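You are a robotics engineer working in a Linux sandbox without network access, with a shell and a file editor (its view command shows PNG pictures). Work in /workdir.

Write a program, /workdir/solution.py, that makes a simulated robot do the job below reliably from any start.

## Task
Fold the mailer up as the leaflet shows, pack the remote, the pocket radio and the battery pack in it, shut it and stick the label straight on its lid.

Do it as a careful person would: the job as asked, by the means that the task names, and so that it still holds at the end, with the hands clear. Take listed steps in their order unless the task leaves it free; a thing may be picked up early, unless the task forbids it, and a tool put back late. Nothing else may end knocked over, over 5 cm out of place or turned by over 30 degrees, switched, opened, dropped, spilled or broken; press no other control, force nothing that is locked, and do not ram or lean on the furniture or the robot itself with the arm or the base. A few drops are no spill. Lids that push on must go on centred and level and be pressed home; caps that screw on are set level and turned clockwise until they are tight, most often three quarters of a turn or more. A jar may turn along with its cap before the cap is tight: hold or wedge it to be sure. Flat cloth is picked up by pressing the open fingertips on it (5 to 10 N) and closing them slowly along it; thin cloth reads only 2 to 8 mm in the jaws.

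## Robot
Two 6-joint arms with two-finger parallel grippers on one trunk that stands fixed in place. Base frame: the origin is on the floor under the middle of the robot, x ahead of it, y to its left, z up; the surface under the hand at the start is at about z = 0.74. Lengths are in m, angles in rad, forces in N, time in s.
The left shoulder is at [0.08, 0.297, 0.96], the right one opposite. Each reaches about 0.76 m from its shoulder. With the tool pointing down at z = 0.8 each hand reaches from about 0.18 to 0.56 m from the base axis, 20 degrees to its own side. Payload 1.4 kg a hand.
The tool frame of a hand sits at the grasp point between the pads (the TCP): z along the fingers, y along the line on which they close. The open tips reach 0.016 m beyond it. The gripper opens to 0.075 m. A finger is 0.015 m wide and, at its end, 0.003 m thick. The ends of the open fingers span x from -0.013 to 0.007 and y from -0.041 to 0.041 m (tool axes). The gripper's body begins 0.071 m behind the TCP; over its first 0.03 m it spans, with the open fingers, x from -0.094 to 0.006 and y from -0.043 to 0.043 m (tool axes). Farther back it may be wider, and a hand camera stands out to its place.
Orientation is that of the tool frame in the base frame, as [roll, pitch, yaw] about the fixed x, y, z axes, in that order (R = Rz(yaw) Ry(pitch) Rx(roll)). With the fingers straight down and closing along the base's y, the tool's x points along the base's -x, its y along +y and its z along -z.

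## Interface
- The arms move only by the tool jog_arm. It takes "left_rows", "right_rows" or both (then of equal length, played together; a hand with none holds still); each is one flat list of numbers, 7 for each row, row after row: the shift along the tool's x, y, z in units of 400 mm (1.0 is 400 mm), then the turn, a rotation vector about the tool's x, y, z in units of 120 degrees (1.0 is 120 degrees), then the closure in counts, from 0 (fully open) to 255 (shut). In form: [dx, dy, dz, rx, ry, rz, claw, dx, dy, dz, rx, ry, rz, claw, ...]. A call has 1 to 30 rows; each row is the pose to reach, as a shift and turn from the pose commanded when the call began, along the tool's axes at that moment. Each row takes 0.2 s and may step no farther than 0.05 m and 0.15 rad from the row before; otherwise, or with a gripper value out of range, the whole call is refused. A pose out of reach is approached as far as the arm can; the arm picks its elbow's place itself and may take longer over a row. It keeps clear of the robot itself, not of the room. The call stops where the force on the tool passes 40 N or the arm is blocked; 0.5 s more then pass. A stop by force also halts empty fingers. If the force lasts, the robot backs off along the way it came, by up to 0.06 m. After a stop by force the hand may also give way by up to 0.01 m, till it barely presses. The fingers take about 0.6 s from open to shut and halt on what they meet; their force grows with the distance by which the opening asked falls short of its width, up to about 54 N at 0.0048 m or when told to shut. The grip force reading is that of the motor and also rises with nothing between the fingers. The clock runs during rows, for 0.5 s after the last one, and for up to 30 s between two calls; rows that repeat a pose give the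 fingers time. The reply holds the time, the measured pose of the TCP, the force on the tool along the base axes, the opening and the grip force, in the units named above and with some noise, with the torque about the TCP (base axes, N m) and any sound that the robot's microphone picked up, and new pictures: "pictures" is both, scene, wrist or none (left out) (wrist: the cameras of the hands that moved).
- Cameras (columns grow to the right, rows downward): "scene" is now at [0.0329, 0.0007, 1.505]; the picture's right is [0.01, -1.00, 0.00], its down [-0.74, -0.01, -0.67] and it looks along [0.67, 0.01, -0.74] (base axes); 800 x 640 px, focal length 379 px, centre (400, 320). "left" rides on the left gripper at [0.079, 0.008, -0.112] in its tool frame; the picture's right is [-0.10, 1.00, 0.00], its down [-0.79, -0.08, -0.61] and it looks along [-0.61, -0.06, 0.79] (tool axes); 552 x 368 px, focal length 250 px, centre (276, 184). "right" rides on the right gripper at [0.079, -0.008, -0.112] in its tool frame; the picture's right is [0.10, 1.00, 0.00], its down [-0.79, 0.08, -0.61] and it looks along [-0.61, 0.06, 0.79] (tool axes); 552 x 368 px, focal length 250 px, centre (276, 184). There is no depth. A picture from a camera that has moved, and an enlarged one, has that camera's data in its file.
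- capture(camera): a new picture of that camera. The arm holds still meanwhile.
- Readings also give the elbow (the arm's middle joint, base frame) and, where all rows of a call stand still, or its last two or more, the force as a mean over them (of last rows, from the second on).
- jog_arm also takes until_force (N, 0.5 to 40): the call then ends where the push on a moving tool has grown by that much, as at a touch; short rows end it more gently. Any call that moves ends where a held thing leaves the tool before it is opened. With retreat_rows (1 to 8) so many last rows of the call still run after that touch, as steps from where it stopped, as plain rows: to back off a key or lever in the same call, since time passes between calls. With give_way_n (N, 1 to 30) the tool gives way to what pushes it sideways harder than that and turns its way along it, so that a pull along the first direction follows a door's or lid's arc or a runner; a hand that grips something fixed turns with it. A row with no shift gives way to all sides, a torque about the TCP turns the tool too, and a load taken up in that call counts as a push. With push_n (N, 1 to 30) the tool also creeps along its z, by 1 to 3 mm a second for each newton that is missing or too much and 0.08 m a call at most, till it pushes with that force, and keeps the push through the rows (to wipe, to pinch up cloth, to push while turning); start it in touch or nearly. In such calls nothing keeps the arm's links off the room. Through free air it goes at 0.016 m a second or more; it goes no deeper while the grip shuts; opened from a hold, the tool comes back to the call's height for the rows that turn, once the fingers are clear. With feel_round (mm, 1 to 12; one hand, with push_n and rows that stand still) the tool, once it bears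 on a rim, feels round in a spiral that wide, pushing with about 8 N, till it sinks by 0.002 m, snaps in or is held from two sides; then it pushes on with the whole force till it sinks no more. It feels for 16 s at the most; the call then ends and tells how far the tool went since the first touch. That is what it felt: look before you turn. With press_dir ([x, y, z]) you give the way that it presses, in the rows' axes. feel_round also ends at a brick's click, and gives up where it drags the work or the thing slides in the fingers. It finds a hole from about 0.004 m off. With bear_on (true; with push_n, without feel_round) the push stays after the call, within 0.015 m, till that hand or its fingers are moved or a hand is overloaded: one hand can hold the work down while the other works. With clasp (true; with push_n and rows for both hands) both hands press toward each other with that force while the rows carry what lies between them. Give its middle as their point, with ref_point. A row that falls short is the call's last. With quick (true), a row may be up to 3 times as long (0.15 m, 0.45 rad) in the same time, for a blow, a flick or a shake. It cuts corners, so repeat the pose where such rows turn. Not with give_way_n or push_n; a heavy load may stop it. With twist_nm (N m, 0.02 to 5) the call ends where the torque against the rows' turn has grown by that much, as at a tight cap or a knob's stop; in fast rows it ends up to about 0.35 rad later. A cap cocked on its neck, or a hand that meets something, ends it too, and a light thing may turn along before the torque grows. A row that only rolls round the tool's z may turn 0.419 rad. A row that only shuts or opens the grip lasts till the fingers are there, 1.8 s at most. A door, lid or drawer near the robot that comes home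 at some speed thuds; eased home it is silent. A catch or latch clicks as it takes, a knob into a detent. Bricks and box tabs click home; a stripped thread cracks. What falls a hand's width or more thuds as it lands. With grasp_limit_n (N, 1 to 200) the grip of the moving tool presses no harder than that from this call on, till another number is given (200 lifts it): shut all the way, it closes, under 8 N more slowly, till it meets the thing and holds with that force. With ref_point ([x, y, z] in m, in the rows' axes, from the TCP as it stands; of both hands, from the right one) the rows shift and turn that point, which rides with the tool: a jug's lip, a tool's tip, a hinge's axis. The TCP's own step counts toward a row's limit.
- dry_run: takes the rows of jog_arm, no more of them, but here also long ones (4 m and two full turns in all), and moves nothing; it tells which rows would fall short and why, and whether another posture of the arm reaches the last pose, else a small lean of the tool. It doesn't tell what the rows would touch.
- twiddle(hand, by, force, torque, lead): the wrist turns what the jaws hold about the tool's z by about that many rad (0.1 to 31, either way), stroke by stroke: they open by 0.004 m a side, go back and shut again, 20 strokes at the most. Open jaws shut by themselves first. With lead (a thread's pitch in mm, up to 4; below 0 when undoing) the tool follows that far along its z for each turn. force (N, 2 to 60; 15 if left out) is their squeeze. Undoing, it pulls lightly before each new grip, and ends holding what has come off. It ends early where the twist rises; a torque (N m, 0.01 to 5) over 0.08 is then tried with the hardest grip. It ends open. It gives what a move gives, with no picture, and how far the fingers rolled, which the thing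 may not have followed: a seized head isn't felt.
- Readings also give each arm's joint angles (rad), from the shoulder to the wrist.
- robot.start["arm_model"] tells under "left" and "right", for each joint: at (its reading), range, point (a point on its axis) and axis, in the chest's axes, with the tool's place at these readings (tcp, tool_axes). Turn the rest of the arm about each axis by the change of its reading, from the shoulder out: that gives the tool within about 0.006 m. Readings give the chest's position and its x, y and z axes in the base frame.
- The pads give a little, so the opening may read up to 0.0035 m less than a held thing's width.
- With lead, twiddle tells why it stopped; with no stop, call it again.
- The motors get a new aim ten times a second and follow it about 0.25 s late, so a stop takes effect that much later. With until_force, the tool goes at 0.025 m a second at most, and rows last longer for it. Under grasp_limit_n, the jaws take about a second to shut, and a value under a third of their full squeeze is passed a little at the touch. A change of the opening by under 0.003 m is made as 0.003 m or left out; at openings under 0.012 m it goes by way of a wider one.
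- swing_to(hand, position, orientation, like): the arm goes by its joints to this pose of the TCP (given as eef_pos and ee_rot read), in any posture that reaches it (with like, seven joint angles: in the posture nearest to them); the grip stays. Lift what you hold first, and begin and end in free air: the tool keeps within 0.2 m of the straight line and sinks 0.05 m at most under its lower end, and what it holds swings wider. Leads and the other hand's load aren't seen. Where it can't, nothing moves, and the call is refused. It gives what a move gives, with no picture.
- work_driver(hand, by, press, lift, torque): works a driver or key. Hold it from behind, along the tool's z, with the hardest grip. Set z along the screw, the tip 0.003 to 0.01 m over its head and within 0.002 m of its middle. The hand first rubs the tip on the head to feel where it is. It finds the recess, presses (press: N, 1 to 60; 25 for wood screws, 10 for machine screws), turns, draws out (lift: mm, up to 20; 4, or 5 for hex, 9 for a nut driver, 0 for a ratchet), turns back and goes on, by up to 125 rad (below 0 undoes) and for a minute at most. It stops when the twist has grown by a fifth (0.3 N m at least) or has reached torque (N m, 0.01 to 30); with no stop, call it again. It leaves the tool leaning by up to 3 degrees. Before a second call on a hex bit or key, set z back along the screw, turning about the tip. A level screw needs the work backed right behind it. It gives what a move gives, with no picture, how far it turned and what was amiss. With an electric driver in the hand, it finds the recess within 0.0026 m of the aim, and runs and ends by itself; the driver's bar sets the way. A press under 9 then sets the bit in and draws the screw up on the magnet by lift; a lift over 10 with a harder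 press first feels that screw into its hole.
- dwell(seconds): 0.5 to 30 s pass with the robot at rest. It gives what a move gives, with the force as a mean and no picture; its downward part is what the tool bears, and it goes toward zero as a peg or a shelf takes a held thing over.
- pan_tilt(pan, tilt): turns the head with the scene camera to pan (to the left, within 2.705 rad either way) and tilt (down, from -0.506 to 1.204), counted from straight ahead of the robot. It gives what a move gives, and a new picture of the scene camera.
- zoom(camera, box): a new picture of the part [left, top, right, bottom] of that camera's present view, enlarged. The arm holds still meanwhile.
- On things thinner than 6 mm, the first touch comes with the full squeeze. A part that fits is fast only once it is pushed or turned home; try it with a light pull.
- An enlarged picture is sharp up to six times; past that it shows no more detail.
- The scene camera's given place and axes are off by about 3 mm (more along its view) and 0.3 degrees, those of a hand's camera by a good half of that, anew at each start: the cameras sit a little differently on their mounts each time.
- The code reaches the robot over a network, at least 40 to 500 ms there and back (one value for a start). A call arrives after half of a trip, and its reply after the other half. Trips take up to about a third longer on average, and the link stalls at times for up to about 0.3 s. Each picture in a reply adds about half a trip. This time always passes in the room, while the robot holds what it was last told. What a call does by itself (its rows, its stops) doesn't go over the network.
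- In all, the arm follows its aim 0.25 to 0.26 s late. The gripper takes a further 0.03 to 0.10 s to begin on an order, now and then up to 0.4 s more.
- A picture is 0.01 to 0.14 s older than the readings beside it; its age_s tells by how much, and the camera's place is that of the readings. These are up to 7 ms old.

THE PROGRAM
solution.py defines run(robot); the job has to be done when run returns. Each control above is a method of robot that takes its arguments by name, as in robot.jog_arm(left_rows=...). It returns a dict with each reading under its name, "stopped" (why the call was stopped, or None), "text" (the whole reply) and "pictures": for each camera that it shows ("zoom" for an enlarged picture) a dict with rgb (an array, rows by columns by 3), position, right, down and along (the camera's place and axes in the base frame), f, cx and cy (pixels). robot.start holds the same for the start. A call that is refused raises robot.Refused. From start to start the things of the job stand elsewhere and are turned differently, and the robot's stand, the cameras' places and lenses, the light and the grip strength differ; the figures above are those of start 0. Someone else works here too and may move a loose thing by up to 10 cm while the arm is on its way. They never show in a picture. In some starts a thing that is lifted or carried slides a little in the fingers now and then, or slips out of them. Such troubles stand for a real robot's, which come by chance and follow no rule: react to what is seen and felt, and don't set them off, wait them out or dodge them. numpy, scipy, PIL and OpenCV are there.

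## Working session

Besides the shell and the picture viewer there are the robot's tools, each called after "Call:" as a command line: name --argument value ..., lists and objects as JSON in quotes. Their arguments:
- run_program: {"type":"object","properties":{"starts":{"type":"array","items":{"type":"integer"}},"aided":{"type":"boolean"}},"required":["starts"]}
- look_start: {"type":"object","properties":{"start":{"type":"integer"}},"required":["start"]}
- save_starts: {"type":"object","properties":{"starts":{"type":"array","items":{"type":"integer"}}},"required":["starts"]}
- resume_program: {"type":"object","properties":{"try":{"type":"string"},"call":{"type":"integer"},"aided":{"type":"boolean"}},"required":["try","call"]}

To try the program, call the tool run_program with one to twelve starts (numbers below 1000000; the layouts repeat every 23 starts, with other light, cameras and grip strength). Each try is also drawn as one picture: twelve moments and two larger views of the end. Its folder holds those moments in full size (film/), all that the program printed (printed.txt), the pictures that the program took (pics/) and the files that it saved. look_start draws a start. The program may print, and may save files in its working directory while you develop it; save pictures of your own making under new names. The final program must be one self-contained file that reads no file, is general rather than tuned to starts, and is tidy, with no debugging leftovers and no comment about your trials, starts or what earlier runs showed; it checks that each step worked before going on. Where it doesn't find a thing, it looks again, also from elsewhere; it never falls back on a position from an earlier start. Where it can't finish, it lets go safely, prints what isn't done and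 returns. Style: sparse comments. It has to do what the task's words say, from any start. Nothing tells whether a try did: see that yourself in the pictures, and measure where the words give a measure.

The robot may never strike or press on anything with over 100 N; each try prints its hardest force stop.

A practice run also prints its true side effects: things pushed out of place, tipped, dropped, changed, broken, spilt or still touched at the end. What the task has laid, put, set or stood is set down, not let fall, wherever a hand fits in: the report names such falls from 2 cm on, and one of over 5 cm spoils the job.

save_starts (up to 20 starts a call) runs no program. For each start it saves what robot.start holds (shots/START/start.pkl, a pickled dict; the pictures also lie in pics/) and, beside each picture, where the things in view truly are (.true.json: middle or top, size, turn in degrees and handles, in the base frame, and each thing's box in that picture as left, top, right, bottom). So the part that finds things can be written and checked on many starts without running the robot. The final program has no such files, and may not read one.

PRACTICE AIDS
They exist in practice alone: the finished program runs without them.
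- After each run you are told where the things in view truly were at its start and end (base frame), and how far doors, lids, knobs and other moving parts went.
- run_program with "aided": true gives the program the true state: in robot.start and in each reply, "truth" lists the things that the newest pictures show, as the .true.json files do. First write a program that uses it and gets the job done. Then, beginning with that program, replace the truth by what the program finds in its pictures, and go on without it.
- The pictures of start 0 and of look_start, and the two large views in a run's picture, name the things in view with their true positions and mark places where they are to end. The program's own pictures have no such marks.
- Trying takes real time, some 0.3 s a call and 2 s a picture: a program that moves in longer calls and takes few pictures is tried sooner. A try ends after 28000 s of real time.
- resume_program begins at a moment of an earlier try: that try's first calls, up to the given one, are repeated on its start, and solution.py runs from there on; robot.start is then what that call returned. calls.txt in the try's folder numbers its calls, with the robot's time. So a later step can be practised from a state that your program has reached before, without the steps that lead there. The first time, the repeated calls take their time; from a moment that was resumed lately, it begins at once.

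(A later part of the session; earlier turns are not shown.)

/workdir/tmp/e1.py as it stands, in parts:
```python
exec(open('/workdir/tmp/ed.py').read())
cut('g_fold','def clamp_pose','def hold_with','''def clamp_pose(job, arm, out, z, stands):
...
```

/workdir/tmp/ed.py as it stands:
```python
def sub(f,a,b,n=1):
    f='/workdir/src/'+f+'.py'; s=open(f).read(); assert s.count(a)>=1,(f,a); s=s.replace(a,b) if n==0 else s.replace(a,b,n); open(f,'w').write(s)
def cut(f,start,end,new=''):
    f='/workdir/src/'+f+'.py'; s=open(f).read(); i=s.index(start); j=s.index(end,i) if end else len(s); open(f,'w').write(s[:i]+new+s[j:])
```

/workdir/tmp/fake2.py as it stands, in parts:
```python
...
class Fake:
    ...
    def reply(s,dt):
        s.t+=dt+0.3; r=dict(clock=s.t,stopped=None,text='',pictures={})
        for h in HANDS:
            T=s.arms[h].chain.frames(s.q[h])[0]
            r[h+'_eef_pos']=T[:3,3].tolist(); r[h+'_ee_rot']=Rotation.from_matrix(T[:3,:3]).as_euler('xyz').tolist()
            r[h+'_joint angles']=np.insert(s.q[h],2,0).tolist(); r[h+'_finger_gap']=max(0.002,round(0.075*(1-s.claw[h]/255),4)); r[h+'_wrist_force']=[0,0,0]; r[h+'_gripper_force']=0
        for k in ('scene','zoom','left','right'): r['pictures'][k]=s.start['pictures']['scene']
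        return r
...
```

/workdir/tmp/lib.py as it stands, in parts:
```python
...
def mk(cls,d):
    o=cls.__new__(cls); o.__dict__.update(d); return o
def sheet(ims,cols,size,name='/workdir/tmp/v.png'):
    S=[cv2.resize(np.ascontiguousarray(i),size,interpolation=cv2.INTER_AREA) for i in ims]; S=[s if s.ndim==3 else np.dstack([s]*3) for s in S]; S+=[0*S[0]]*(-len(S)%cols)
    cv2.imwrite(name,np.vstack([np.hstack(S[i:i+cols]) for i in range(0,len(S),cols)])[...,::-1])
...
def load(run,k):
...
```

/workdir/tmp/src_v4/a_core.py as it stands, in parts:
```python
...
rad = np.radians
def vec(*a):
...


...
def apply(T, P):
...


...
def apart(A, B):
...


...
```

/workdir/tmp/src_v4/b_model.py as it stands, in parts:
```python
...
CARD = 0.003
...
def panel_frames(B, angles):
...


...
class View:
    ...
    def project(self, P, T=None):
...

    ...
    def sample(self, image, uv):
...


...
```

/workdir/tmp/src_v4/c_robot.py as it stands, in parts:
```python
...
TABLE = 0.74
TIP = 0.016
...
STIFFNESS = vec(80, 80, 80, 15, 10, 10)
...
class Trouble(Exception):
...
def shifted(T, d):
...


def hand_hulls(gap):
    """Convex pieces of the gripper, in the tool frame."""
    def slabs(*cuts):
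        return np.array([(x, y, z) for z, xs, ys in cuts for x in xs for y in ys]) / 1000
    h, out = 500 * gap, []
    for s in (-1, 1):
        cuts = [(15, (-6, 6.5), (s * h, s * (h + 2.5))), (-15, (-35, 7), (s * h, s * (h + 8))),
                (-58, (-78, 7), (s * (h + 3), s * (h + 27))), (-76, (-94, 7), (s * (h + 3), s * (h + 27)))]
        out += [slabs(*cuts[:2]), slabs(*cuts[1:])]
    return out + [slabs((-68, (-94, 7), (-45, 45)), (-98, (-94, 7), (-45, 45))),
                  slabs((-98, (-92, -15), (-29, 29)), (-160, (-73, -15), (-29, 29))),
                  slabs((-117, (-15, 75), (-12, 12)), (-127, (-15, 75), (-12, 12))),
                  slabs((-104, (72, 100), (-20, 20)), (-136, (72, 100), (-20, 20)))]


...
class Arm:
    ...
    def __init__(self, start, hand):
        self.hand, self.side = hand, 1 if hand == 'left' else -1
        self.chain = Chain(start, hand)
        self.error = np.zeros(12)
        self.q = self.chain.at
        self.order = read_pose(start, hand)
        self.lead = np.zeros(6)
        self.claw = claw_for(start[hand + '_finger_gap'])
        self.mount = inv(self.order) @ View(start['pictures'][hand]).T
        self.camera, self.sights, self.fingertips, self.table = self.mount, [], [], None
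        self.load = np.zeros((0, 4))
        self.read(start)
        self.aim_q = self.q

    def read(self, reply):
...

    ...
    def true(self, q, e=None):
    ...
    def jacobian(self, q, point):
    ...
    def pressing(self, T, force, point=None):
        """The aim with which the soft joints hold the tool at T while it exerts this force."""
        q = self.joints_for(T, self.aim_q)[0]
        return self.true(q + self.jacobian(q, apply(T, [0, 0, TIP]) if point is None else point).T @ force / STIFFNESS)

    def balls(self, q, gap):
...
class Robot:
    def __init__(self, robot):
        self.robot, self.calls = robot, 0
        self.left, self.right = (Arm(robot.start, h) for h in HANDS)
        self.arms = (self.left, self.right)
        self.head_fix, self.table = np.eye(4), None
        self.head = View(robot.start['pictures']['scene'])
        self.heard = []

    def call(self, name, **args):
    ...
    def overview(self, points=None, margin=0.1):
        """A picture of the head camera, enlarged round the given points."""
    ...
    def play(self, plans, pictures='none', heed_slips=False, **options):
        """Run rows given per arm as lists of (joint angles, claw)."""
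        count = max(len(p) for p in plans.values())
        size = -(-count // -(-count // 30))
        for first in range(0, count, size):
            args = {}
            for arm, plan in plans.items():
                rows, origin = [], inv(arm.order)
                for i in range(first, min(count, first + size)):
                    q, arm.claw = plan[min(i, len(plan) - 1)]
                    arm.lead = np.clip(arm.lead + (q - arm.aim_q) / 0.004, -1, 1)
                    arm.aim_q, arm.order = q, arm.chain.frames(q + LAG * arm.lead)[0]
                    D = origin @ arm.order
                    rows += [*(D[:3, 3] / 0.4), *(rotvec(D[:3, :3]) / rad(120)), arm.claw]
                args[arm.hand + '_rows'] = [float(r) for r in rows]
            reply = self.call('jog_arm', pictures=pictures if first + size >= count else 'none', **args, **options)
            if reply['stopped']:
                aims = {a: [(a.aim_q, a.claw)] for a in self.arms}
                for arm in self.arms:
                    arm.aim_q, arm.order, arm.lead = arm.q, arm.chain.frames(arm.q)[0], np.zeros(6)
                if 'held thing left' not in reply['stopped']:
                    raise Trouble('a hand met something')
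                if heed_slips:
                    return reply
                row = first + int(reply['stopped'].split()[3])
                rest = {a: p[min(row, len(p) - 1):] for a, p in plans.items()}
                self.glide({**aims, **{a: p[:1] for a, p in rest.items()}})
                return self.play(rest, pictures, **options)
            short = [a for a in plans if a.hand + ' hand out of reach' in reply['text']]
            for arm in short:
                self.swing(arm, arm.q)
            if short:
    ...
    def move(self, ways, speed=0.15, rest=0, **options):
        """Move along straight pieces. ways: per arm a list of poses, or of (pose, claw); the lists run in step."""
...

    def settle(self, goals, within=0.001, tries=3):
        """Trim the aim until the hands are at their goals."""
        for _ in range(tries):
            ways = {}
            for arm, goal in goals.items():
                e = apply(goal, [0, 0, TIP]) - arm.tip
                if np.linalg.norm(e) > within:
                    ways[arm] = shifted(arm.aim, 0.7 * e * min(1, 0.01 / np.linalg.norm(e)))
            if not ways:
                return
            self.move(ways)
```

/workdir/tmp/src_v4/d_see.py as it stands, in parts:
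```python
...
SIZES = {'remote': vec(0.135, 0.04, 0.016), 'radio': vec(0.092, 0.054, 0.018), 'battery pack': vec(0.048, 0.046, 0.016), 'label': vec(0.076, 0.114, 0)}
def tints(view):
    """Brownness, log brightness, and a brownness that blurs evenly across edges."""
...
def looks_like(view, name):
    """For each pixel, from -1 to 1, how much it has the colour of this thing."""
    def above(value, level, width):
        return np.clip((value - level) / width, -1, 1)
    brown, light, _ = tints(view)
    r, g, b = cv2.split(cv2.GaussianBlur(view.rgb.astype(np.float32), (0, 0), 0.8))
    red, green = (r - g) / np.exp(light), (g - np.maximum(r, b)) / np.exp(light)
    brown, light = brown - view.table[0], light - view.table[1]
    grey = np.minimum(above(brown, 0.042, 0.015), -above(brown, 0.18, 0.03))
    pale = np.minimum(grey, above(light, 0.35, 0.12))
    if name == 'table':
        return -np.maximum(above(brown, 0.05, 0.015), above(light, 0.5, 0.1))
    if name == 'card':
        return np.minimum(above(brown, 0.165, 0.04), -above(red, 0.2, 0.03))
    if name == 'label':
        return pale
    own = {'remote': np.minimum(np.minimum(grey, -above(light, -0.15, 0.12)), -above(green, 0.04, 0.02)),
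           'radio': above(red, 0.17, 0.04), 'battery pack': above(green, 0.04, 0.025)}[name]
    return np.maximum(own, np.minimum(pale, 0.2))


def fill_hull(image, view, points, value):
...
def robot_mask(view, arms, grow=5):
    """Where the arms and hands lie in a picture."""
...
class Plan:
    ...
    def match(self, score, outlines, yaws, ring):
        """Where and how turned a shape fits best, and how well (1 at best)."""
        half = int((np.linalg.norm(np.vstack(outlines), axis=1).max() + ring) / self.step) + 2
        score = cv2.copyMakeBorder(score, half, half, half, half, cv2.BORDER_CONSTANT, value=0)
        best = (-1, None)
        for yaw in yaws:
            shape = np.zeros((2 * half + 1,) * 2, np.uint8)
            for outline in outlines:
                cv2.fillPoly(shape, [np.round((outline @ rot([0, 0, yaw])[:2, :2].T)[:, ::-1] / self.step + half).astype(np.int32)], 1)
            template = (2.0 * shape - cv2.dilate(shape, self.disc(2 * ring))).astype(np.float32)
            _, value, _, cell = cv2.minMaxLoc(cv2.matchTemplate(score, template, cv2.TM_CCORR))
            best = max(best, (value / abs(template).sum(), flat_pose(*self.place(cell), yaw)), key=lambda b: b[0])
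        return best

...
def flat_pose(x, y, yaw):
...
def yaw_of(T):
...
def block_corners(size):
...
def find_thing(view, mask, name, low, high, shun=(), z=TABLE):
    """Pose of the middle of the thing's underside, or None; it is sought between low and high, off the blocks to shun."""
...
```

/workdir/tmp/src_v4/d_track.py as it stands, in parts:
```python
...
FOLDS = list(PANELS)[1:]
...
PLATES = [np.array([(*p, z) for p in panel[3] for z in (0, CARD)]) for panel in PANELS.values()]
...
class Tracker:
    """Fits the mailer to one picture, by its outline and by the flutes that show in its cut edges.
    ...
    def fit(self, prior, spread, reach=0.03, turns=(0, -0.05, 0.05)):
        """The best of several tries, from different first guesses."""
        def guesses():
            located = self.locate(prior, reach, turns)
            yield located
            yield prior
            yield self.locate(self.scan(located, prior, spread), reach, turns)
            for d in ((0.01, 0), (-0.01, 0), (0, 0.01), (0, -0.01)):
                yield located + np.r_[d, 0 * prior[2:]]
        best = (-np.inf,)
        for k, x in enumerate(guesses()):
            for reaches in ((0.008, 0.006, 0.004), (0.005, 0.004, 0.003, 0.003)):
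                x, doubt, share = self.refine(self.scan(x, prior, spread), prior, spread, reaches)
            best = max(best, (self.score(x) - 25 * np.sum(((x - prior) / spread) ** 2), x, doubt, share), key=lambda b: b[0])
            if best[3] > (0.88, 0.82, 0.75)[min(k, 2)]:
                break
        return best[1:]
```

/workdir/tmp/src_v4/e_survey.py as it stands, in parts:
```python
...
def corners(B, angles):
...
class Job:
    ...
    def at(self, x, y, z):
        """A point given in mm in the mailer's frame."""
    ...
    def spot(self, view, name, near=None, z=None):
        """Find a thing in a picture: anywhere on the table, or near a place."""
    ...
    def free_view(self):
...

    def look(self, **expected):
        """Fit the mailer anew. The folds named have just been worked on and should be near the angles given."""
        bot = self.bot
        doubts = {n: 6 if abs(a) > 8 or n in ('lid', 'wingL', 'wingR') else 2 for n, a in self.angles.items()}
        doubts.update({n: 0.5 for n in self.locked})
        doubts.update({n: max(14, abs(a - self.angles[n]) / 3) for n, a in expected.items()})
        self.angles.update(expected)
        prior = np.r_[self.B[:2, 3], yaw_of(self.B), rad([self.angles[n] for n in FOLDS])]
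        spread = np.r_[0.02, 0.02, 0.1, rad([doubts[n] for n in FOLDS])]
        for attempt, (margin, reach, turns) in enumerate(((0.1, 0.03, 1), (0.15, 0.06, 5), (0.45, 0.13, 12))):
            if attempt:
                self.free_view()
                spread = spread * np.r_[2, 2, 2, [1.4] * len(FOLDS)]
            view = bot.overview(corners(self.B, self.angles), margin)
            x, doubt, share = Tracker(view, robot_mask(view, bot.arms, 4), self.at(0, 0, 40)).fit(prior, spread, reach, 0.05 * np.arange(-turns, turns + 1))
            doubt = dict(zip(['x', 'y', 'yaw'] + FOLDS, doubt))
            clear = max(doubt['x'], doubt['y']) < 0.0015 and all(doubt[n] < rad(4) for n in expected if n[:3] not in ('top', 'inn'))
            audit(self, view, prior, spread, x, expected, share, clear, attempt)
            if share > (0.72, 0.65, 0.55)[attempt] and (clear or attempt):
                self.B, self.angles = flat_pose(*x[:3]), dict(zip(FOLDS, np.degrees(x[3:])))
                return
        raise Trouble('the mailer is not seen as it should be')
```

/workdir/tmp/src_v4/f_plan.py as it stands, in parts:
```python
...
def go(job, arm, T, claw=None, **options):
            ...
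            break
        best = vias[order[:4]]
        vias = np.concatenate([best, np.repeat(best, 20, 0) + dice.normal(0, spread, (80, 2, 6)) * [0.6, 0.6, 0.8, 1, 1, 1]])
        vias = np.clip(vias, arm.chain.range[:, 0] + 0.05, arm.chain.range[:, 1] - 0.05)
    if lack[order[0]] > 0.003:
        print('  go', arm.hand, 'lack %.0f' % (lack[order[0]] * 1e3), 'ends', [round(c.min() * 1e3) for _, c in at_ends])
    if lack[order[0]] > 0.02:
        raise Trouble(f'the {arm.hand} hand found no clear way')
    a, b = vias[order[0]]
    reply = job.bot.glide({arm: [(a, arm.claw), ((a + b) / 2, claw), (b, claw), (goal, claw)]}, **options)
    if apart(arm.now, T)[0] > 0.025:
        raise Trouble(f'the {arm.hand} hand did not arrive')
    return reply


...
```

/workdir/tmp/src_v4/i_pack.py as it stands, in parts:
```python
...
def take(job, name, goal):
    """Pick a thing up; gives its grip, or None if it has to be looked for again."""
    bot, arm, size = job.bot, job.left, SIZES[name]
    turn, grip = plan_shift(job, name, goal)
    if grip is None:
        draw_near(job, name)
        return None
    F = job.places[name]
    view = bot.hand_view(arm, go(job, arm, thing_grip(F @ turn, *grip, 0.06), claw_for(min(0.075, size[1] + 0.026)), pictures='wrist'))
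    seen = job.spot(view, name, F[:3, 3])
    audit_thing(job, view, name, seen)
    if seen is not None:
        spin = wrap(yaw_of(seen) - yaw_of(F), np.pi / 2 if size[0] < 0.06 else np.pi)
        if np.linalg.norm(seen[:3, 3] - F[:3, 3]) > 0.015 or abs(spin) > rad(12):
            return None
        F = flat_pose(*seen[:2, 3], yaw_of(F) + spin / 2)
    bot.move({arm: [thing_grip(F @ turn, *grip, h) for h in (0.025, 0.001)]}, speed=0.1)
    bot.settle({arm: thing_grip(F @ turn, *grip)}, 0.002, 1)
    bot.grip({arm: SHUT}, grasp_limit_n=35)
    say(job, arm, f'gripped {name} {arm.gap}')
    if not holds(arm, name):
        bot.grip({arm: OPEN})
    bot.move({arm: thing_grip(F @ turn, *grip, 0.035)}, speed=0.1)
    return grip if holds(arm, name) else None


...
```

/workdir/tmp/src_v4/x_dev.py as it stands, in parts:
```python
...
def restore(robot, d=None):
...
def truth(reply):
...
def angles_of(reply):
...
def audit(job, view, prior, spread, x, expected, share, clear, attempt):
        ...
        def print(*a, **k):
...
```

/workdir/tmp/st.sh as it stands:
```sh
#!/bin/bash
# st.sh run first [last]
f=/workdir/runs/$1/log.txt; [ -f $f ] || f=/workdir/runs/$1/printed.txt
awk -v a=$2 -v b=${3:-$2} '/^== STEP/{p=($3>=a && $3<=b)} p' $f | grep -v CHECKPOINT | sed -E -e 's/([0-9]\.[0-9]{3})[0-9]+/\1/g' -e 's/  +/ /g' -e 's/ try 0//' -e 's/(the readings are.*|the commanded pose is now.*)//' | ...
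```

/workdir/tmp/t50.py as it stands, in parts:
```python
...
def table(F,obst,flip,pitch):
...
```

View /workdir/tmp/v.png

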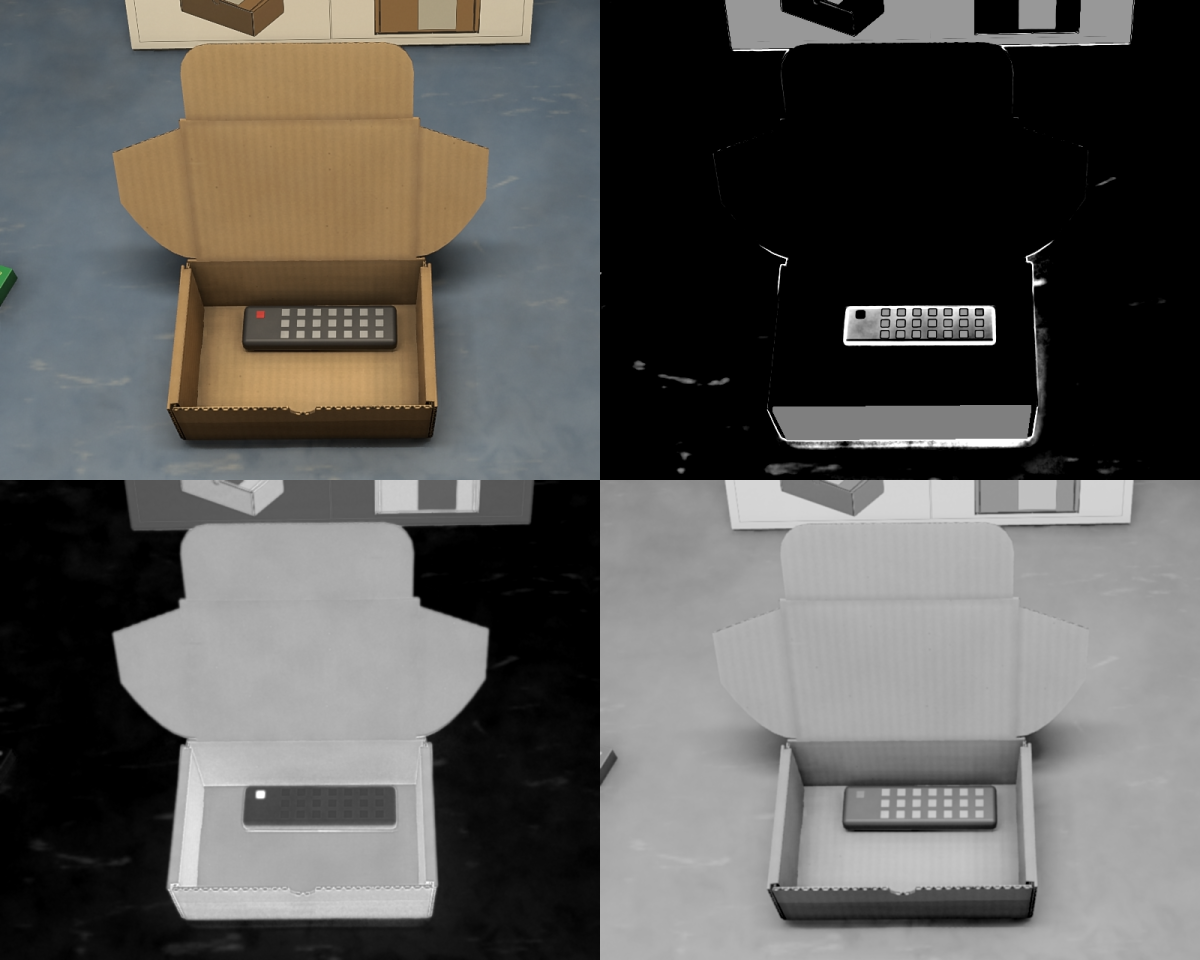

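```bash
cd /workdir && cat > tmp/a7.py <<'E'
exec(open('/workdir/tmp/lib.py').read())
import os
def views(pat,key):
    for f in sorted(glob.glob(f'/workdir/runs/{pat}/v*.pkl')):
        d=pickle.load(open(f,'rb'))
        if key(d):
            v=mk(View,d['view']); v.rgb=cv2.imread(f[:-3]+'png')[...,::-1].copy(); yield f[14:],d,v,restore(None,d['state'])
if __name__=='__main__':
  for f,d,v,job in views('05[12]_*',lambda d:d.get('name')=='remote'):
    t=truth(d).get('remote'); 
    if abs(v.T[0,3]-0.4)<0.2 and v.w==552 and t and t['centre'][2]>0.78: 
        mask=robot_mask(v,[job.left],3); mask=robot_mask(v,[],3); continue
    b,l,_=tints(v)
    if t is None: continue
    T=flat_pose(*t['centre'][:2],rad(t['yaw'])); P=apply(T,[(x,y,0.016) for x in np.linspace(-.06,.06,30) for y in np.linspace(-.015,.015,10)]); uv=v.project(P)[:,None]
    inbox=job.B is not None and job.locked and np.linalg.norm(T[:2,3]-job.B[:2,3])<0.08
    if inbox:
        mask = robot_mask(v, job.bot.arms); fill_hull(mask, v, apply(panel_frames(job.B, job.angles)['front'], PLATES[1]), 1)
        F=find_thing(v, mask, 'remote', job.B[:2, 3] - 0.12, job.B[:2, 3] + 0.12, z=TABLE + CARD)
    else: F=job.spot(v,'remote',T[:3,3] if v.w==552 else None)
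    print(f,v.w,'box' if inbox else '','light',np.percentile(v.sample(l,uv)-v.table[1],[20,50,70]).round(2),'brown',np.percentile(v.sample(b,uv)-v.table[0],[20,50]).round(3),None if F is None else ((F[:2,3]-T[:2,3])*1e3).round(), 'was', None if d['F'] is None else ((d['F'][:2,3]-T[:2,3])*1e3).round())
E
python3 - <<'E'
exec(open('/workdir/tmp/ed.py').read())
sub('d_see',"-above(light, -0.15, 0.12)","-above(light, 0.1, 0.2)")
E
python3 tmp/a7.py
```

```text
051_start0/v6.pkl 800  light [-0.51 -0.4  -0.08] brown [0.092 0.098] [0. 3.] was [0. 3.]
051_start11/v283.pkl 800  light [-0.53 -0.35 -0.13] brown [0.089 0.096] [-3.  2.] was [-3.  2.]
051_start11/v284.pkl 552  light [-0.64 -0.5  -0.3 ] brown [0.093 0.098] [ 2. 11.] was [ 2. 11.]
051_start11/v298.pkl 800 box light [-0.5  -0.43 -0.3 ] brown [0.104 0.109] [-1.  3.] was [-1.  3.]
051_start11/v6.pkl 800  light [-0.53 -0.37 -0.13] brown [0.09  0.096] [-2.  2.] was [-2.  2.]
051_start2/v29.pkl 552  light [-0.75 -0.53 -0.35] brown [0.095 0.099] [-6.  1.] was [-6.  1.]
051_start2/v40.pkl 800  light [-0.52 -0.41 -0.07] brown [0.089 0.096] [-3. -4.] was [-3. -4.]
051_start2/v6.pkl 800  light [-0.52 -0.38 -0.04] brown [0.084 0.096] [-3. -4.] was [-3. -4.]
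051_start5/v29.pkl 552  light [-0.32 -0.15  0.02] brown [0.013 0.022] [-28.   5.] was None
051_start5/v42.pkl 800  light [-0.54 -0.41 -0.2 ] brown [0.095 0.099] [2. 0.] was [2. 0.]
051_start5/v6.pkl 800  light [-0.48 -0.33 -0.07] brown [0.096 0.1  ] [1. 1.] was [1. 1.]
051_start6/v29.pkl 552  light [-0.79 -0.47 -0.28] brown [0.09  0.095] [-2.  7.] was [-2.  8.]
051_start6/v322.pkl 800  light [-0.42 -0.29 -0.1 ] brown [0.091 0.096] [-3.  0.] was [-3.  0.]
051_start6/v323.pkl 552  light [-0.59 -0.38 -0.12] brown [0.093 0.096] [-4. -1.] was [-4. -1.]
051_start6/v337.pkl 800 box light [-0.34 -0.27 -0.03] brown [0.1   0.105] [-1. -0.] was [-1. -0.]
051_start6/v40.pkl 800  light [-0.42 -0.3  -0.1 ] brown [0.091 0.096] [-3.  0.] was [-3.  0.]
051_start6/v6.pkl 800  light [-0.4  -0.31 -0.06] brown [0.091 0.096] [-3. -0.] was [-3. -0.]
051_start8/v6.pkl 800  light [-0.41 -0.33 -0.16] brown [0.091 0.095] [8. 4.] was [8. 4.]
052_start0/v351.pkl 800  light [-0.51 -0.41 -0.09] brown [0.093 0.098] [-1.  3.] was [-1.  3.]
052_start0/v352.pkl 552  light [-0.65 -0.41 -0.21] brown [0.094 0.1  ] [-1.  3.] was [-1.  3.]
052_start0/v366.pkl 800 box light [-0.37 -0.3  -0.11] brown [0.104 0.108] [1. 3.] was [1. 3.]
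052_start0/v6.pkl 800  light [-0.51 -0.4  -0.09] brown [0.093 0.098] [-1.  2.] was [-1.  2.]
052_start1/v29.pkl 552  light [-0.8  -0.45 -0.34] brown [0.096 0.099] [-8.  2.] was [-8.  2.]
052_start1/v41.pkl 800  light [-0.47 -0.34 -0.01] brown [0.086 0.098] [-4.  0.] was [-4.  0.]
052_start1/v6.pkl 800  light [-0.49 -0.41 -0.15] brown [0.094 0.1  ] [-5. -0.] was [-5. -0.]
052_start10/v296.pkl 800  light [-0.52 -0.4  -0.11] brown [0.094 0.098] [-5. -5.] was [-5. -5.]
052_start10/v297.pkl 552  light [-0.89 -0.34 -0.18] brown [0.095 0.098] [-10.  -5.] was [-9. -5.]
052_start10/v308.pkl 800 box light [-0.41 -0.36 -0.23] brown [0.102 0.107] [-3. -5.] was [-3. -5.]
052_start10/v6.pkl 800  light [-0.54 -0.42 -0.09] brown [0.095 0.099] [-5. -5.] was [-5. -5.]
052_start11/v6.pkl 800  light [-0.54 -0.36 -0.12] brown [0.09  0.096] [-2.  2.] was [-2.  2.]
052_start2/v29.pkl 552  light [-0.73 -0.52 -0.34] brown [0.096 0.099] [-5. -0.] was [-5. -1.]
052_start2/v41.pkl 800  light [-0.53 -0.43 -0.07] brown [0.088 0.097] [-3. -4.] was [-3. -4.]
052_start2/v6.pkl 800  light [-0.51 -0.38 -0.03] brown [0.083 0.095] [-3. -4.] was [-3. -4.]
052_start3/v273.pkl 800  light [-0.43 -0.3  -0.05] brown [0.092 0.097] [-2.  2.] was [-2.  2.]
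052_start3/v274.pkl 552  light [-0.59 -0.31 -0.14] brown [0.094 0.099] [-7.  4.] was [-7.  4.]
052_start3/v287.pkl 800 box light [-0.49 -0.44 -0.26] brown [0.098 0.102] [0. 1.] was [0. 1.]
052_start3/v6.pkl 800  light [-0.45 -0.34 -0.1 ] brown [0.092 0.097] [-2.  2.] was [-2.  2.]
052_start4/v29.pkl 552  light [-0.76 -0.56 -0.41] brown [0.093 0.101] [ 0. -6.] was [-0. -6.]
052_start4/v40.pkl 800  light [-0.51 -0.41 -0.11] brown [0.088 0.099] [-1. -5.] was [-1. -5.]
052_start4/v6.pkl 800  light [-0.53 -0.38 -0.11] brown [0.079 0.097] [-2. -6.] was [-2. -6.]
052_start5/v29.pkl 552  light [-0.33 -0.06  0.07] brown [0.017 0.024] [-26.   6.] was None
052_start5/v34.pkl 552  light [-0.01  0.08  0.31] brown [-0.009  0.069] None was [ -34. -323.]
052_start5/v41.pkl 800  light [-0.53 -0.34 -0.21] brown [0.097 0.101] [2. 2.] was [1. 1.]
052_start5/v6.pkl 800  light [-0.48 -0.33 -0.05] brown [0.097 0.1  ] [1. 1.] was [1. 1.]
052_start6/v29.pkl 552  light [-0.76 -0.43 -0.21] brown [0.088 0.094] [-4. 10.] was [-4. 10.]
052_start6/v385.pkl 800  light [-0.43 -0.31 -0.08] brown [0.091 0.096] [-3.  0.] was [-3.  0.]
052_start6/v386.pkl 552  light [-0.61 -0.38 -0.16] brown [0.091 0.096] [-6. -1.] was [-6. -0.]
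052_start6/v40.pkl 800  light [-0.43 -0.31 -0.08] brown [0.091 0.096] [-3.  0.] was [-3.  0.]
052_start6/v400.pkl 800 box light [-0.33 -0.25  0.01] brown [0.1   0.105] [-1. -0.] was [-1. -0.]
052_start6/v6.pkl 800  light [-0.39 -0.29 -0.05] brown [0.092 0.096] [-2. -0.] was [-3. -0.]
052_start7/v29.pkl 552  light [-0.66 -0.44 -0.27] brown [0.092 0.097] [-4. -0.] was [-4. -0.]
052_start7/v41.pkl 800  light [-0.5  -0.32 -0.14] brown [0.085 0.098] [-4. -5.] was [-4. -5.]
052_start7/v6.pkl 800  light [-0.46 -0.24 -0.02] brown [0.052 0.097] [-4. -6.] was [-4. -6.]
052_start8/v348.pkl 800  light [-0.41 -0.33 -0.16] brown [0.091 0.095] [8. 4.] was [8. 4.]
052_start8/v349.pkl 552  light [-0.92 -0.46 -0.35] brown [0.091 0.097] [4. 6.] was [4. 6.]
052_start8/v362.pkl 800 box light [-0.62 -0.17 -0.12] brown [0.101 0.106] [10.  4.] was None
052_start8/v363.pkl 800 box light [-0.65 -0.17 -0.1 ] brown [0.101 0.106] [10.  4.] was None
052_start8/v364.pkl 800 box light [-0.67 -0.17 -0.11] brown [0.101 0.106] [10.  4.] was None
052_start8/v365.pkl 800 box light [-0.51 -0.11  0.05] brown [0.1   0.106] [11.  4.] was None
052_start8/v367.pkl 800 box light [-0.66 -0.17 -0.1 ] brown [0.102 0.106] [10.  4.] was None
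052_start8/v368.pkl 800 box light [-0.66 -0.17 -0.1 ] brown [0.101 0.106] [10.  4.] was None
052_start8/v369.pkl 800 box light [-0.51 -0.12  0.04] brown [0.101 0.106] [11.  4.] was None
052_start8/v371.pkl 800 box light [-0.64 -0.17 -0.11] brown [0.102 0.106] [10.  4.] was None
052_start8/v372.pkl 800 box light [-0.66 -0.17 -0.1 ] brown [0.101 0.106] [10.  4.] was None
052_start8/v373.pkl 800 box light [-0.5  -0.12  0.04] brown [0.1   0.106] [11.  4.] was None
052_start8/v375.pkl 800 box light [-0.65 -0.17 -0.1 ] brown [0.101 0.106] [10.  4.] was None
052_start8/v376.pkl 800 box light [-0.66 -0.17 -0.1 ] brown [0.101 0.106] [10.  4.] was None
052_start8/v377.pkl 800 box light [-0.5  -0.11  0.05] brown [0.1   0.106] [11.  4.] was None
052_start8/v379.pkl 800 box light [-0.65 -0.17 -0.1 ] brown [0.101 0.106] [10.  4.] was None
052_start8/v380.pkl 800 box light [-0.65 -0.17 -0.1 ] brown [0.101 0.106] [10.  4.] was None
052_start8/v381.pkl 800 box light [-0.51 -0.12  0.05] brown [0.1   0.106] [11.  4.] was None
052_start8/v6.pkl 800  light [-0.41 -0.33 -0.16] brown [0.091 0.095] [8. 4.] was [8. 4.]
052_start9/v41.pkl 552  light [-0.79 -0.59 -0.34] brown [0.049 0.096] [-2. 10.] was [-2. 10.]
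052_start9/v53.pkl 800  light [-0.51 -0.46 -0.28] brown [0.094 0.098] [-3.  6.] was [-3.  6.]
052_start9/v6.pkl 800  light [-0.55 -0.43 -0.2 ] brown [0.093 0.099] [-1.  6.] was [-1.  6.]
```

```bash
cd /workdir && cat > tmp/a8.py <<'E'
__name__='x'
exec(open('/workdir/tmp/a7.py').read())
ims=[]
for f,d,v,job in views('052_start5',lambda d:d.get('name')=='remote'):
    if 'v29' in f or 'v6' in f:
        t=truth(d)['remote']; T=flat_pose(*t['centre'][:2],rad(t['yaw'])); im=v.rgb.copy(); print(t, v.T[:3,3], job.left.q, job.left.aim_q)
        cv2.polylines(im,[v.project(apply(T,block_corners(SIZES['remote'])[:4])).round().astype(np.int32)],True,(0,255,0),1); ims+=[im,((looks_like(v,'remote')*(1-robot_mask(v,job.bot.arms,6))+1)*127).astype(np.uint8)]
sheet(ims,2,(600,420))
E
python3 tmp/a8.py; W=170 tmp/st.sh 052_start5 1 1 | head -20
```

```text
{'name': 'remote', 'centre': [0.586, 0.256, 0.748], 'size': [0.135, 0.04, 0.016], 'yaw': 99.0, 'tilt': 0, 'foot_top_z': [0.74, 0.755]} [0.5773 0.2616 0.9565] [-0.1657  1.3726  0.4906  1.3825  0.9734  1.5217] [-0.1679  1.3712  0.4815  1.3741  0.9746  1.5194]
{'name': 'remote', 'centre': [0.586, 0.256, 0.748], 'size': [0.135, 0.04, 0.016], 'yaw': 99.0, 'tilt': 0, 'foot_top_z': [0.74, 0.755]} [0.0205 0.     1.4895] [-0.8454 -0.0293  1.795   1.3791  1.5697 -0.1682] [-0.846  -0.0312  1.7928  1.38    1.5708 -0.1717]
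== STEP 1 lay the mailer straight
places [0.39 0. ] [0.39 0.04] [0.39 0.05]
 choose the remote l [0.0, 0.0, 0.0, -34.0, -1.0, 0.0] room 11 slack 0.04
29 THING6 remote None true [586 256 748 99 0] 
32 gripped remote 0.039 l [-272 262 7] aim [-275 262 7] F [-1 9 0] (365 -52 -82) 
34 THING7 remote [406 0 0] true [440 323 771 135 7] slid 6
37 set remote 0.039 l [-366 173 7] aim [-366 173 9] F [0 -1 -0] (365 -52 -82) 
41 THING8 remote [484 337 134] true [483 336 748 135 0] 
 choose the battery pack l [0.0, 0.0, 0.0, 0.0, -1.0, 0.0] room 29 slack 0.37
42 THING9 battery pack [491 222 45] true [488 218 748 -44 0] 
45 gripped battery pack 0.047 l [-252 161 3] aim [-253 163 3] F [0 0 0] (365 -52 -82) 
47 THING10 battery pack [400 -0 91] true [299 296 792 0 1] slid 0
50 set battery pack 0.047 l [-357 -17 2] aim [-358 -15 3] F [-0 -1 4] (365 -52 -82) 
54 THING11 battery pack [302 297 1] true [300 296 748 0 0] 
slide {'left': array([-0.16 , -0.04 , 0.003]), 'right': array([ 0.18 , -0.02 , 0.003])} 4 [0.39 0. ] -90.0
57 down l [-161 -44 2] aim [-163 -42 -6] F [-1 -0 6] (365 -52 -82) 
57 down r [178 -24 2] aim [180 -26 -6] F [-1 -3 7] (365 -52 -82) 
58 slid lag [2.720 0.389 0.488 ] l [-216 14 3] aim [-226 24 -6] F [-1 -3 5] (382 -8 -89) 
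58 slid lag [2.819 1.382 0.709] r [123 -19 2] aim [110 -19 -6] F [4 -4 6] (382 -8 -89) 
60 LOOK12 share 0.91 at [385 -7 -88] moved [-3 -2 1] err [3 1 1] | 
```

View /workdir/tmp/v.png

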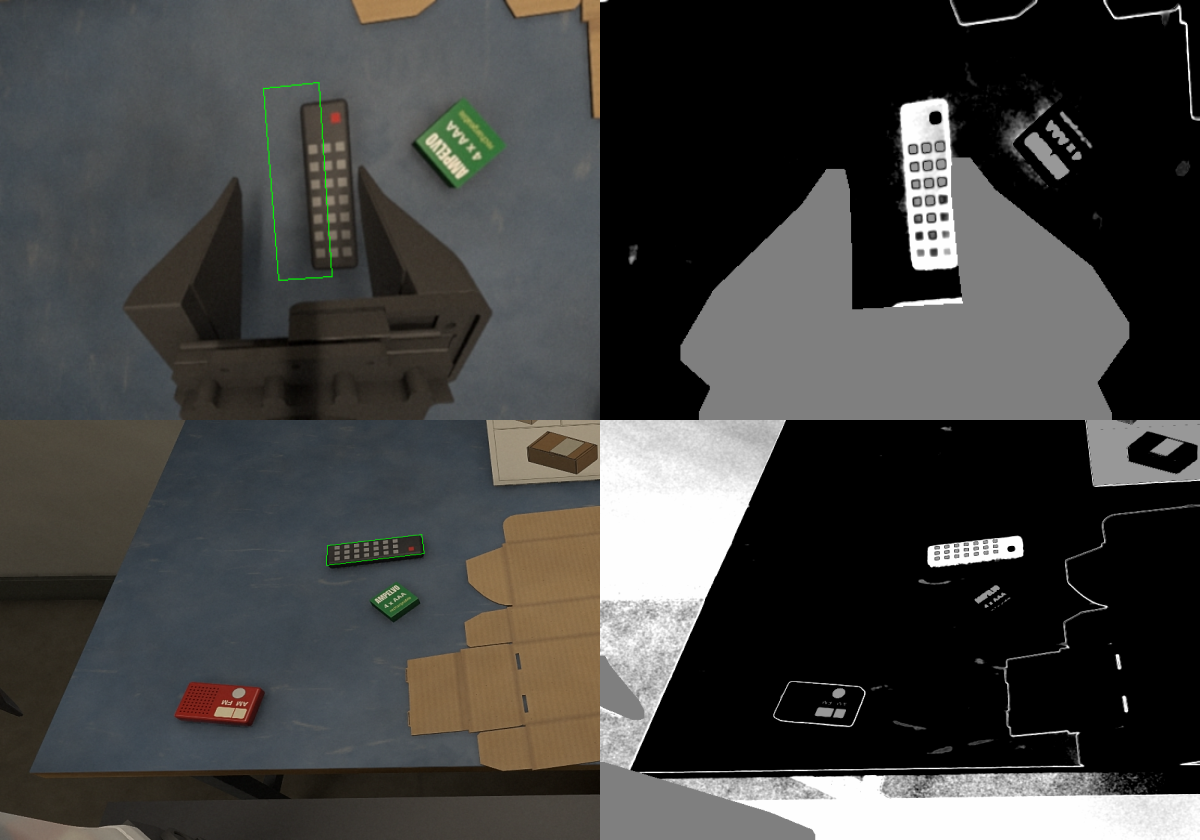

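```bash
cd /workdir && python3 - <<'E'
exec(open('/workdir/tmp/ed.py').read())
# robot
sub('c_robot',"""        return self.true(q + self.jacobian(q, apply(T, [0, 0, TIP]) if point is None else point).T @ force / STIFFNESS)
""","""        give = self.jacobian(q, apply(T, [0, 0, TIP]) if point is None else point).T @ force / STIFFNESS
        # An aim too far from the hand would count as a blocked arm.
        return self.true(q + give / max(1, *np.divide(apart(self.true(q), self.true(q + give)), (0.105, 0.32))))
""")
sub('c_robot',"""        self.load = np.zeros((0, 4))
""","""        self.load, self.trim = np.zeros((0, 4)), np.zeros(3)
""")
sub('c_robot',"""        self.heard = []
""","""        self.heard, self.moved = [], ()
""")
sub('c_robot',"""        count = max(len(p) for p in plans.values())
""","""        count, self.moved = max(len(p) for p in plans.values()), tuple(a.hand for a in plans)
""")
sub('c_robot',"""                if 'held thing left' not in reply['stopped']:
                    raise Trouble('a hand met something')
""","""                if 'held thing left' not in reply['stopped']:
                    self.aims = {a.hand: aim for a, aim in aims.items() if a not in plans}
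                    raise Trouble('a hand met something')
""")
sub('c_robot',"self.heard, self.moved = [], ()","self.heard, self.moved, self.aims = [], (), {}")
sub('c_robot',"""    def settle(self""","""    def steer(self, goals, gain=0.8, **options):
        \"\"\"Move the hands to their (pose, force); what the fingertips then lack is added to their next aims.\"\"\"
        self.move({a: shifted(a.pressing(T, force), a.trim) for a, (T, force) in goals.items()}, **options)
        for arm, (T, _) in goals.items():
            arm.trim = np.clip(arm.trim + gain * (apply(T, [0, 0, TIP]) - arm.tip), -0.025, 0.025)

    def settle(self""")
sub('c_robot',"""def hand_hulls(""","""def touching(T, normal):
    \"\"\"Back a pose off a face, so that a corner of the shut fingertips is on it rather than their middle.\"\"\"
    return shifted(T, -normal * (abs(normal @ T[:3, :2]) @ vec(0.0065, 0.0025)))


def hand_hulls(""")
sub('f_plan',"""    a, b = vias[order[0]]
""","""    a, b = vias[order[0]]
    arm.trim = np.zeros(3)
""")
# tracker with two hypotheses
sub('d_track',"        return best[1:]","        return best")
sub('d_track','"""The best of several tries, from different first guesses."""','"""The best of several tries, from different first guesses: its score, and what `refine` tells."""')
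cut('e_survey',"    def look(self",None,'''    def belief(self, expected):
        """The state that the mailer should have, and its spread."""
        doubts = {n: 6 if abs(a) > 8 or n in ('lid', 'wingL', 'wingR') else 2 for n, a in self.angles.items()}
        doubts.update({n: 0.5 for n in self.locked})
        doubts.update({n: np.clip(abs(a - self.angles[n]) / 3, 14, 20) for n, a in expected.items()})
        angles = {**self.angles, **expected}
        return np.r_[self.B[:2, 3], yaw_of(self.B), rad([angles[n] for n in FOLDS])], np.r_[0.02, 0.02, 0.1, rad([doubts[n] for n in FOLDS])]

    def look(self, failed=None, **expected):
        """Fit the mailer anew. The folds named have just been worked on and should be near the angles given, or else near those in `failed`."""
        bot, outcomes = self.bot, [expected] + [{**expected, **failed}] * bool(failed) if failed else [expected]
        beliefs = [self.belief(angles) for angles in outcomes]
        self.angles.update(outcomes[-1])
        for attempt, (margin, reach, turns) in enumerate(((0.1, 0.03, 1), (0.15, 0.06, 5), (0.45, 0.13, 12))):
            if attempt:
                self.free_view()
            view = bot.overview(np.vstack([corners(self.B, {**self.angles, **angles}) for angles in outcomes]), margin)
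            tracker, wider = Tracker(view, robot_mask(view, bot.arms, 4), self.at(0, 0, 40)), np.r_[2, 2, 2, [1.4] * len(FOLDS)] ** attempt
            fits = [tracker.fit(prior, spread * wider, reach, 0.05 * np.arange(-turns, turns + 1)) for prior, spread in beliefs]
            _, x, doubt, share = max(fits, key=lambda fit: fit[0])
            doubt = dict(zip(['x', 'y', 'yaw'] + FOLDS, doubt))
            clear = max(doubt['x'], doubt['y']) < 0.0015 and all(doubt[n] < rad(4) for n in expected if n[:3] not in ('top', 'inn'))
            audit(self, view, *beliefs[0], x, expected, share, clear, attempt)
            if share > (0.72, 0.65, 0.55)[attempt] and (clear or attempt):
                self.B, self.angles = flat_pose(*x[:3]), dict(zip(FOLDS, np.degrees(x[3:])))
                return
        raise Trouble('the mailer is not seen as it should be')
''')
sub('e_survey',"[expected] + [{**expected, **failed}] * bool(failed) if failed else [expected]","[expected, {**expected, **failed}] if failed else [expected]")
sub('i_pack',"> 0.015 or abs(spin)","> 0.035 or abs(spin)")
E
cat > tmp/a9.py <<'E'
__name__='x'
exec(open('/workdir/tmp/a7.py').read())
for f,d,v,job in views('052_*',lambda d:'expected' in d and ('flap' in d['expected'] and 'lid' in d['expected'] or d['expected'].get('outerR',0)==90 or d['expected'].get('outerL',0)==90)):
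    e=d['expected']; true=angles_of(d)
    if 'lid' in e: failed=dict(lid=56,flap=45); keys=['lid','flap']
    else:
        l='R' if 'outerR' in e else 'L'; failed={'outer'+l:52,'top'+l:35,'inner'+l:30}; keys=list(failed)
    tr=Tracker(v,robot_mask(v,job.bot.arms,4),job.at(0,0,40)); out=[]
    for o in (e,{**e,**failed}):
        p=d['prior'].copy(); s=d['spread'].copy()
        for n,a in o.items(): p[3+FOLDS.index(n)]=rad(a); s[3+FOLDS.index(n)]=rad(14)
        sc,x,doubt,share=tr.fit(p,s); out.append('%6.0f sh %.2f '%(sc,share)+' '.join('%.0f(%.0f)'%(np.degrees(x[3+FOLDS.index(n)]),np.degrees(doubt[3+FOLDS.index(n)])) for n in keys))
    print(f,'true',[round(true.get(n,-1)) for n in keys],' || '.join(out),flush=True)
E
timeout 570 python3 tmp/a9.py
```

```text
052_start0/v298.pkl true [90, 76, 103]  15376 sh 0.90 90(14) 85(14) 95(14) ||  14798 sh 0.79 52(14) 35(14) 30(14)
052_start0/v300.pkl true [90, 76, 103]  33134 sh 0.91 89(0) 85(14) 95(14) ||  32868 sh 0.91 89(0) 36(14) 30(14)
052_start0/v337.pkl true [90, 81, 98]  15883 sh 0.90 90(1) 85(14) 95(14) ||  15647 sh 0.85 90(1) 25(10) 23(12)
052_start0/v339.pkl true [90, -1, 98]  25399 sh 0.90 90(0) 85(14) 95(14) ||  24972 sh 0.87 90(0) 36(9) 31(11)
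052_start0/v483.pkl true [58, 46]   8907 sh 0.90 69(1) 90(14) ||   8950 sh 0.90 61(1) 45(14)
052_start0/v485.pkl true [44, 48] -25865 sh 0.03 90(14) 90(14) || -24866 sh 0.06 55(14) 45(14)
052_start0/v486.pkl true [44, 48] -21076 sh 0.02 90(14) 90(14) || -22600 sh 0.07 60(3) 42(12)
052_start0/v506.pkl true [69, 44]  18976 sh 0.94 72(1) 90(14) ||  18971 sh 0.94 71(1) 45(14)
052_start0/v508.pkl true [56, 50]  37380 sh 0.95 57(1) 90(14) ||  37379 sh 0.96 57(1) 45(14)
052_start0/v528.pkl true [71, 40]  18550 sh 0.94 72(1) 90(14) ||  18405 sh 0.94 71(1) 43(13)
052_start0/v530.pkl true [56, 45]  37350 sh 0.95 56(1) 90(14) ||  38386 sh 0.95 55(1) 45(14)
052_start0/v572.pkl true [73, 38]  16670 sh 0.86 88(2) 80(1) ||  17105 sh 0.93 73(1) 43(12)
052_start10/v227.pkl true [90, 80, 99]  12609 sh 0.89 90(14) 85(14) 95(14) ||  11904 sh 0.76 52(14) 35(14) 30(14)
052_start10/v229.pkl true [90, 80, 99]  29735 sh 0.93 89(0) 85(14) 95(14) ||  29554 sh 0.94 89(0) 35(14) 30(14)
052_start10/v283.pkl true [90, 82, 98]  26599 sh 0.93 90(1) 85(14) 95(14) ||  26124 sh 0.83 90(1) 35(14) 30(14)
052_start10/v428.pkl true [61, 40]   5917 sh 0.85 63(1) 90(14) ||   6014 sh 0.87 62(1) 45(14)
052_start10/v430.pkl true [45, 42] -23035 sh 0.11 90(14) 90(14) || -22698 sh 0.10 56(14) 45(14)
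052_start10/v431.pkl true [45, 42]  -9968 sh 0.05 78(2) 90(14) ||  -8603 sh 0.14 43(1) 48(3)
052_start10/v451.pkl true [65, 47]  15059 sh 0.94 71(1) 90(14) ||  15109 sh 0.94 66(1) 45(14)
052_start10/v453.pkl true [56, 50]  34382 sh 0.89 56(1) 90(14) ||  34423 sh 0.96 56(1) 45(14)
052_start10/v473.pkl true [64, 46]  15132 sh 0.92 72(1) 90(14) ||  15149 sh 0.92 65(1) 45(14)
052_start10/v475.pkl true [49, 39]   7267 sh 0.39 89(2) 90(14) ||   7545 sh 0.40 47(3) 43(14)
052_start11/v343.pkl true [52, 32, 72]  20408 sh 0.70 92(1) 84(14) 95(14) ||  20613 sh 0.89 51(1) 36(9) 33(13)
052_start11/v430.pkl true [53, 33, 72]  16287 sh 0.85 64(6) 85(14) 95(14) ||  16538 sh 0.88 52(2) 55(10) 50(10)
052_start11/v432.pkl true [-1, -1, 72]  29304 sh 0.90 51(1) 54(3) 55(4) ||  29862 sh 0.91 50(1) 55(3) 53(4)
052_start3/v226.pkl true [90, 82, 97]  17730 sh 0.91 90(14) 85(14) 95(14) ||  16990 sh 0.78 52(14) 35(14) 30(14)
052_start3/v228.pkl true [90, 82, 97]  34067 sh 0.91 89(0) 85(14) 95(14) ||  33955 sh 0.94 89(0) 36(14) 30(14)
052_start3/v262.pkl true [90, 81, 99]  19071 sh 0.91 90(1) 85(14) 95(14) ||  18788 sh 0.88 89(1) 17(6) 26(10)
052_start3/v404.pkl true [61, 38]  11009 sh 0.91 68(1) 90(14) ||  11085 sh 0.91 62(1) 45(14)
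052_start3/v406.pkl true [-1, 41]  30615 sh 0.92 54(1) 90(14) ||  30864 sh 0.97 54(1) 41(7)
052_start3/v426.pkl true [61, 43]  15747 sh 0.88 63(1) 90(14) ||  15837 sh 0.88 62(1) 45(14)
052_start3/v428.pkl true [52, 38]  -4200 sh 0.27 91(2) 90(14) ||  -4435 sh 0.26 55(14) 45(14)
052_start3/v429.pkl true [52, 38]  -1481 sh 0.28 90(14) 90(14) ||  -8140 sh 0.05 56(14) 45(14)
052_start3/v449.pkl true [68, 43]  21324 sh 0.95 69(1) 90(14) ||  21283 sh 0.92 56(14) 45(14)
052_start3/v451.pkl true [56, 48]  36180 sh 0.94 56(1) 90(14) ||  36273 sh 0.95 56(1) 41(11)
052_start3/v471.pkl true [66, 44]  14105 sh 0.93 72(1) 90(14) ||  14078 sh 0.93 67(1) 45(14)
052_start3/v473.pkl true [56, 38]  34032 sh 0.91 55(1) 90(14) ||  35161 sh 0.95 55(1) 39(4)
052_start3/v493.pkl true [73, 41]  25882 sh 0.85 89(2) 90(14) ||  25979 sh 0.83 56(14) 45(14)
052_start3/v495.pkl true [56, 41]  37951 sh 0.94 56(1) 90(14) ||  39006 sh 0.96 56(1) 40(9)
052_start6/v323.pkl true [90, 79, 100]  17350 sh 0.80 95(2) 85(14) 95(14) ||  16696 sh 0.76 52(14) 35(14) 30(14)
052_start6/v369.pkl true [90, 81, 98]  16428 sh 0.91 90(1) 86(14) 95(14) ||  16180 sh 0.86 90(1) 38(13) 31(14)
052_start6/v371.pkl true [90, -1, 98]  26287 sh 0.93 90(0) 86(14) 95(14) ||  25976 sh 0.90 90(0) 38(13) 31(14)
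052_start6/v530.pkl true [59, 49]   8632 sh 0.87 70(1) 90(14) ||   8700 sh 0.87 62(1) 45(14)
052_start6/v532.pkl true [44, 50] -26107 sh 0.02 90(14) 90(14) || -27734 sh 0.03 52(7) 46(14)
052_start6/v533.pkl true [44, 50] -20052 sh 0.04 93(3) 90(14) || -20313 sh 0.02 66(2) 45(14)
052_start6/v553.pkl true [66, 46]  16686 sh 0.90 89(2) 90(14) ||  16975 sh 0.95 66(1) 45(14)
052_start6/v555.pkl true [56, 53]  37169 sh 0.90 56(1) 90(14) ||  37332 sh 0.90 55(1) 45(14)
052_start6/v575.pkl true [71, 41]  17734 sh 0.93 72(1) 90(14) ||  17776 sh 0.95 71(1) 42(12)
052_start6/v577.pkl true [56, 45]  37453 sh 0.95 56(1) 90(14) ||  37445 sh 0.96 56(1) 45(14)
052_start6/v597.pkl true [72, 37]  19045 sh 0.87 73(1) 90(14) ||  19339 sh 0.92 71(2) 47(12)
052_start6/v599.pkl true [56, 38]  37691 sh 0.94 56(1) 90(14) ||  39433 sh 0.96 56(1) 37(4)
052_start6/v619.pkl true [72, 35]  18265 sh 0.89 72(1) 90(14) ||  18296 sh 0.88 70(1) 44(14)
052_start6/v621.pkl true [56, 37]  37376 sh 0.94 56(1) 90(14) ||  37461 sh 0.96 56(1) 45(14)
052_start8/v294.pkl true [90, 78, 101]  14866 sh 0.91 90(14) 85(14) 95(14) ||  14281 sh 0.81 52(14) 35(14) 30(14)
052_start8/v296.pkl true [90, 78, 101]  32858 sh 0.90 89(0) 85(14) 95(14) ||  32668 sh 0.93 89(0) 35(14) 30(14)
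052_start8/v337.pkl true [90, 75, 104]  19105 sh 0.90 91(1) 85(14) 95(14) ||  18705 sh 0.80 90(1) 35(14) 30(14)
052_start9/v335.pkl true [52, 40, 69]  16417 sh 0.90 52(1) 84(14) 95(14) ||  16558 sh 0.89 51(1) 43(6) 33(13)
052_start9/v337.pkl true [52, -1, 69]  38927 sh 0.95 51(1) 47(3) 68(4) ||  39313 sh 0.95 50(1) 58(8) 53(9)
052_start9/v428.pkl true [52, 29, 74]  15383 sh 0.92 51(1) 85(14) 95(14) ||  15586 sh 0.91 50(1) 49(6) 54(6)
052_start9/v430.pkl true [52, -1, 73]  36355 sh 0.95 49(1) 48(3) 60(4) ||  36744 sh 0.94 49(1) 49(3) 57(4)
```

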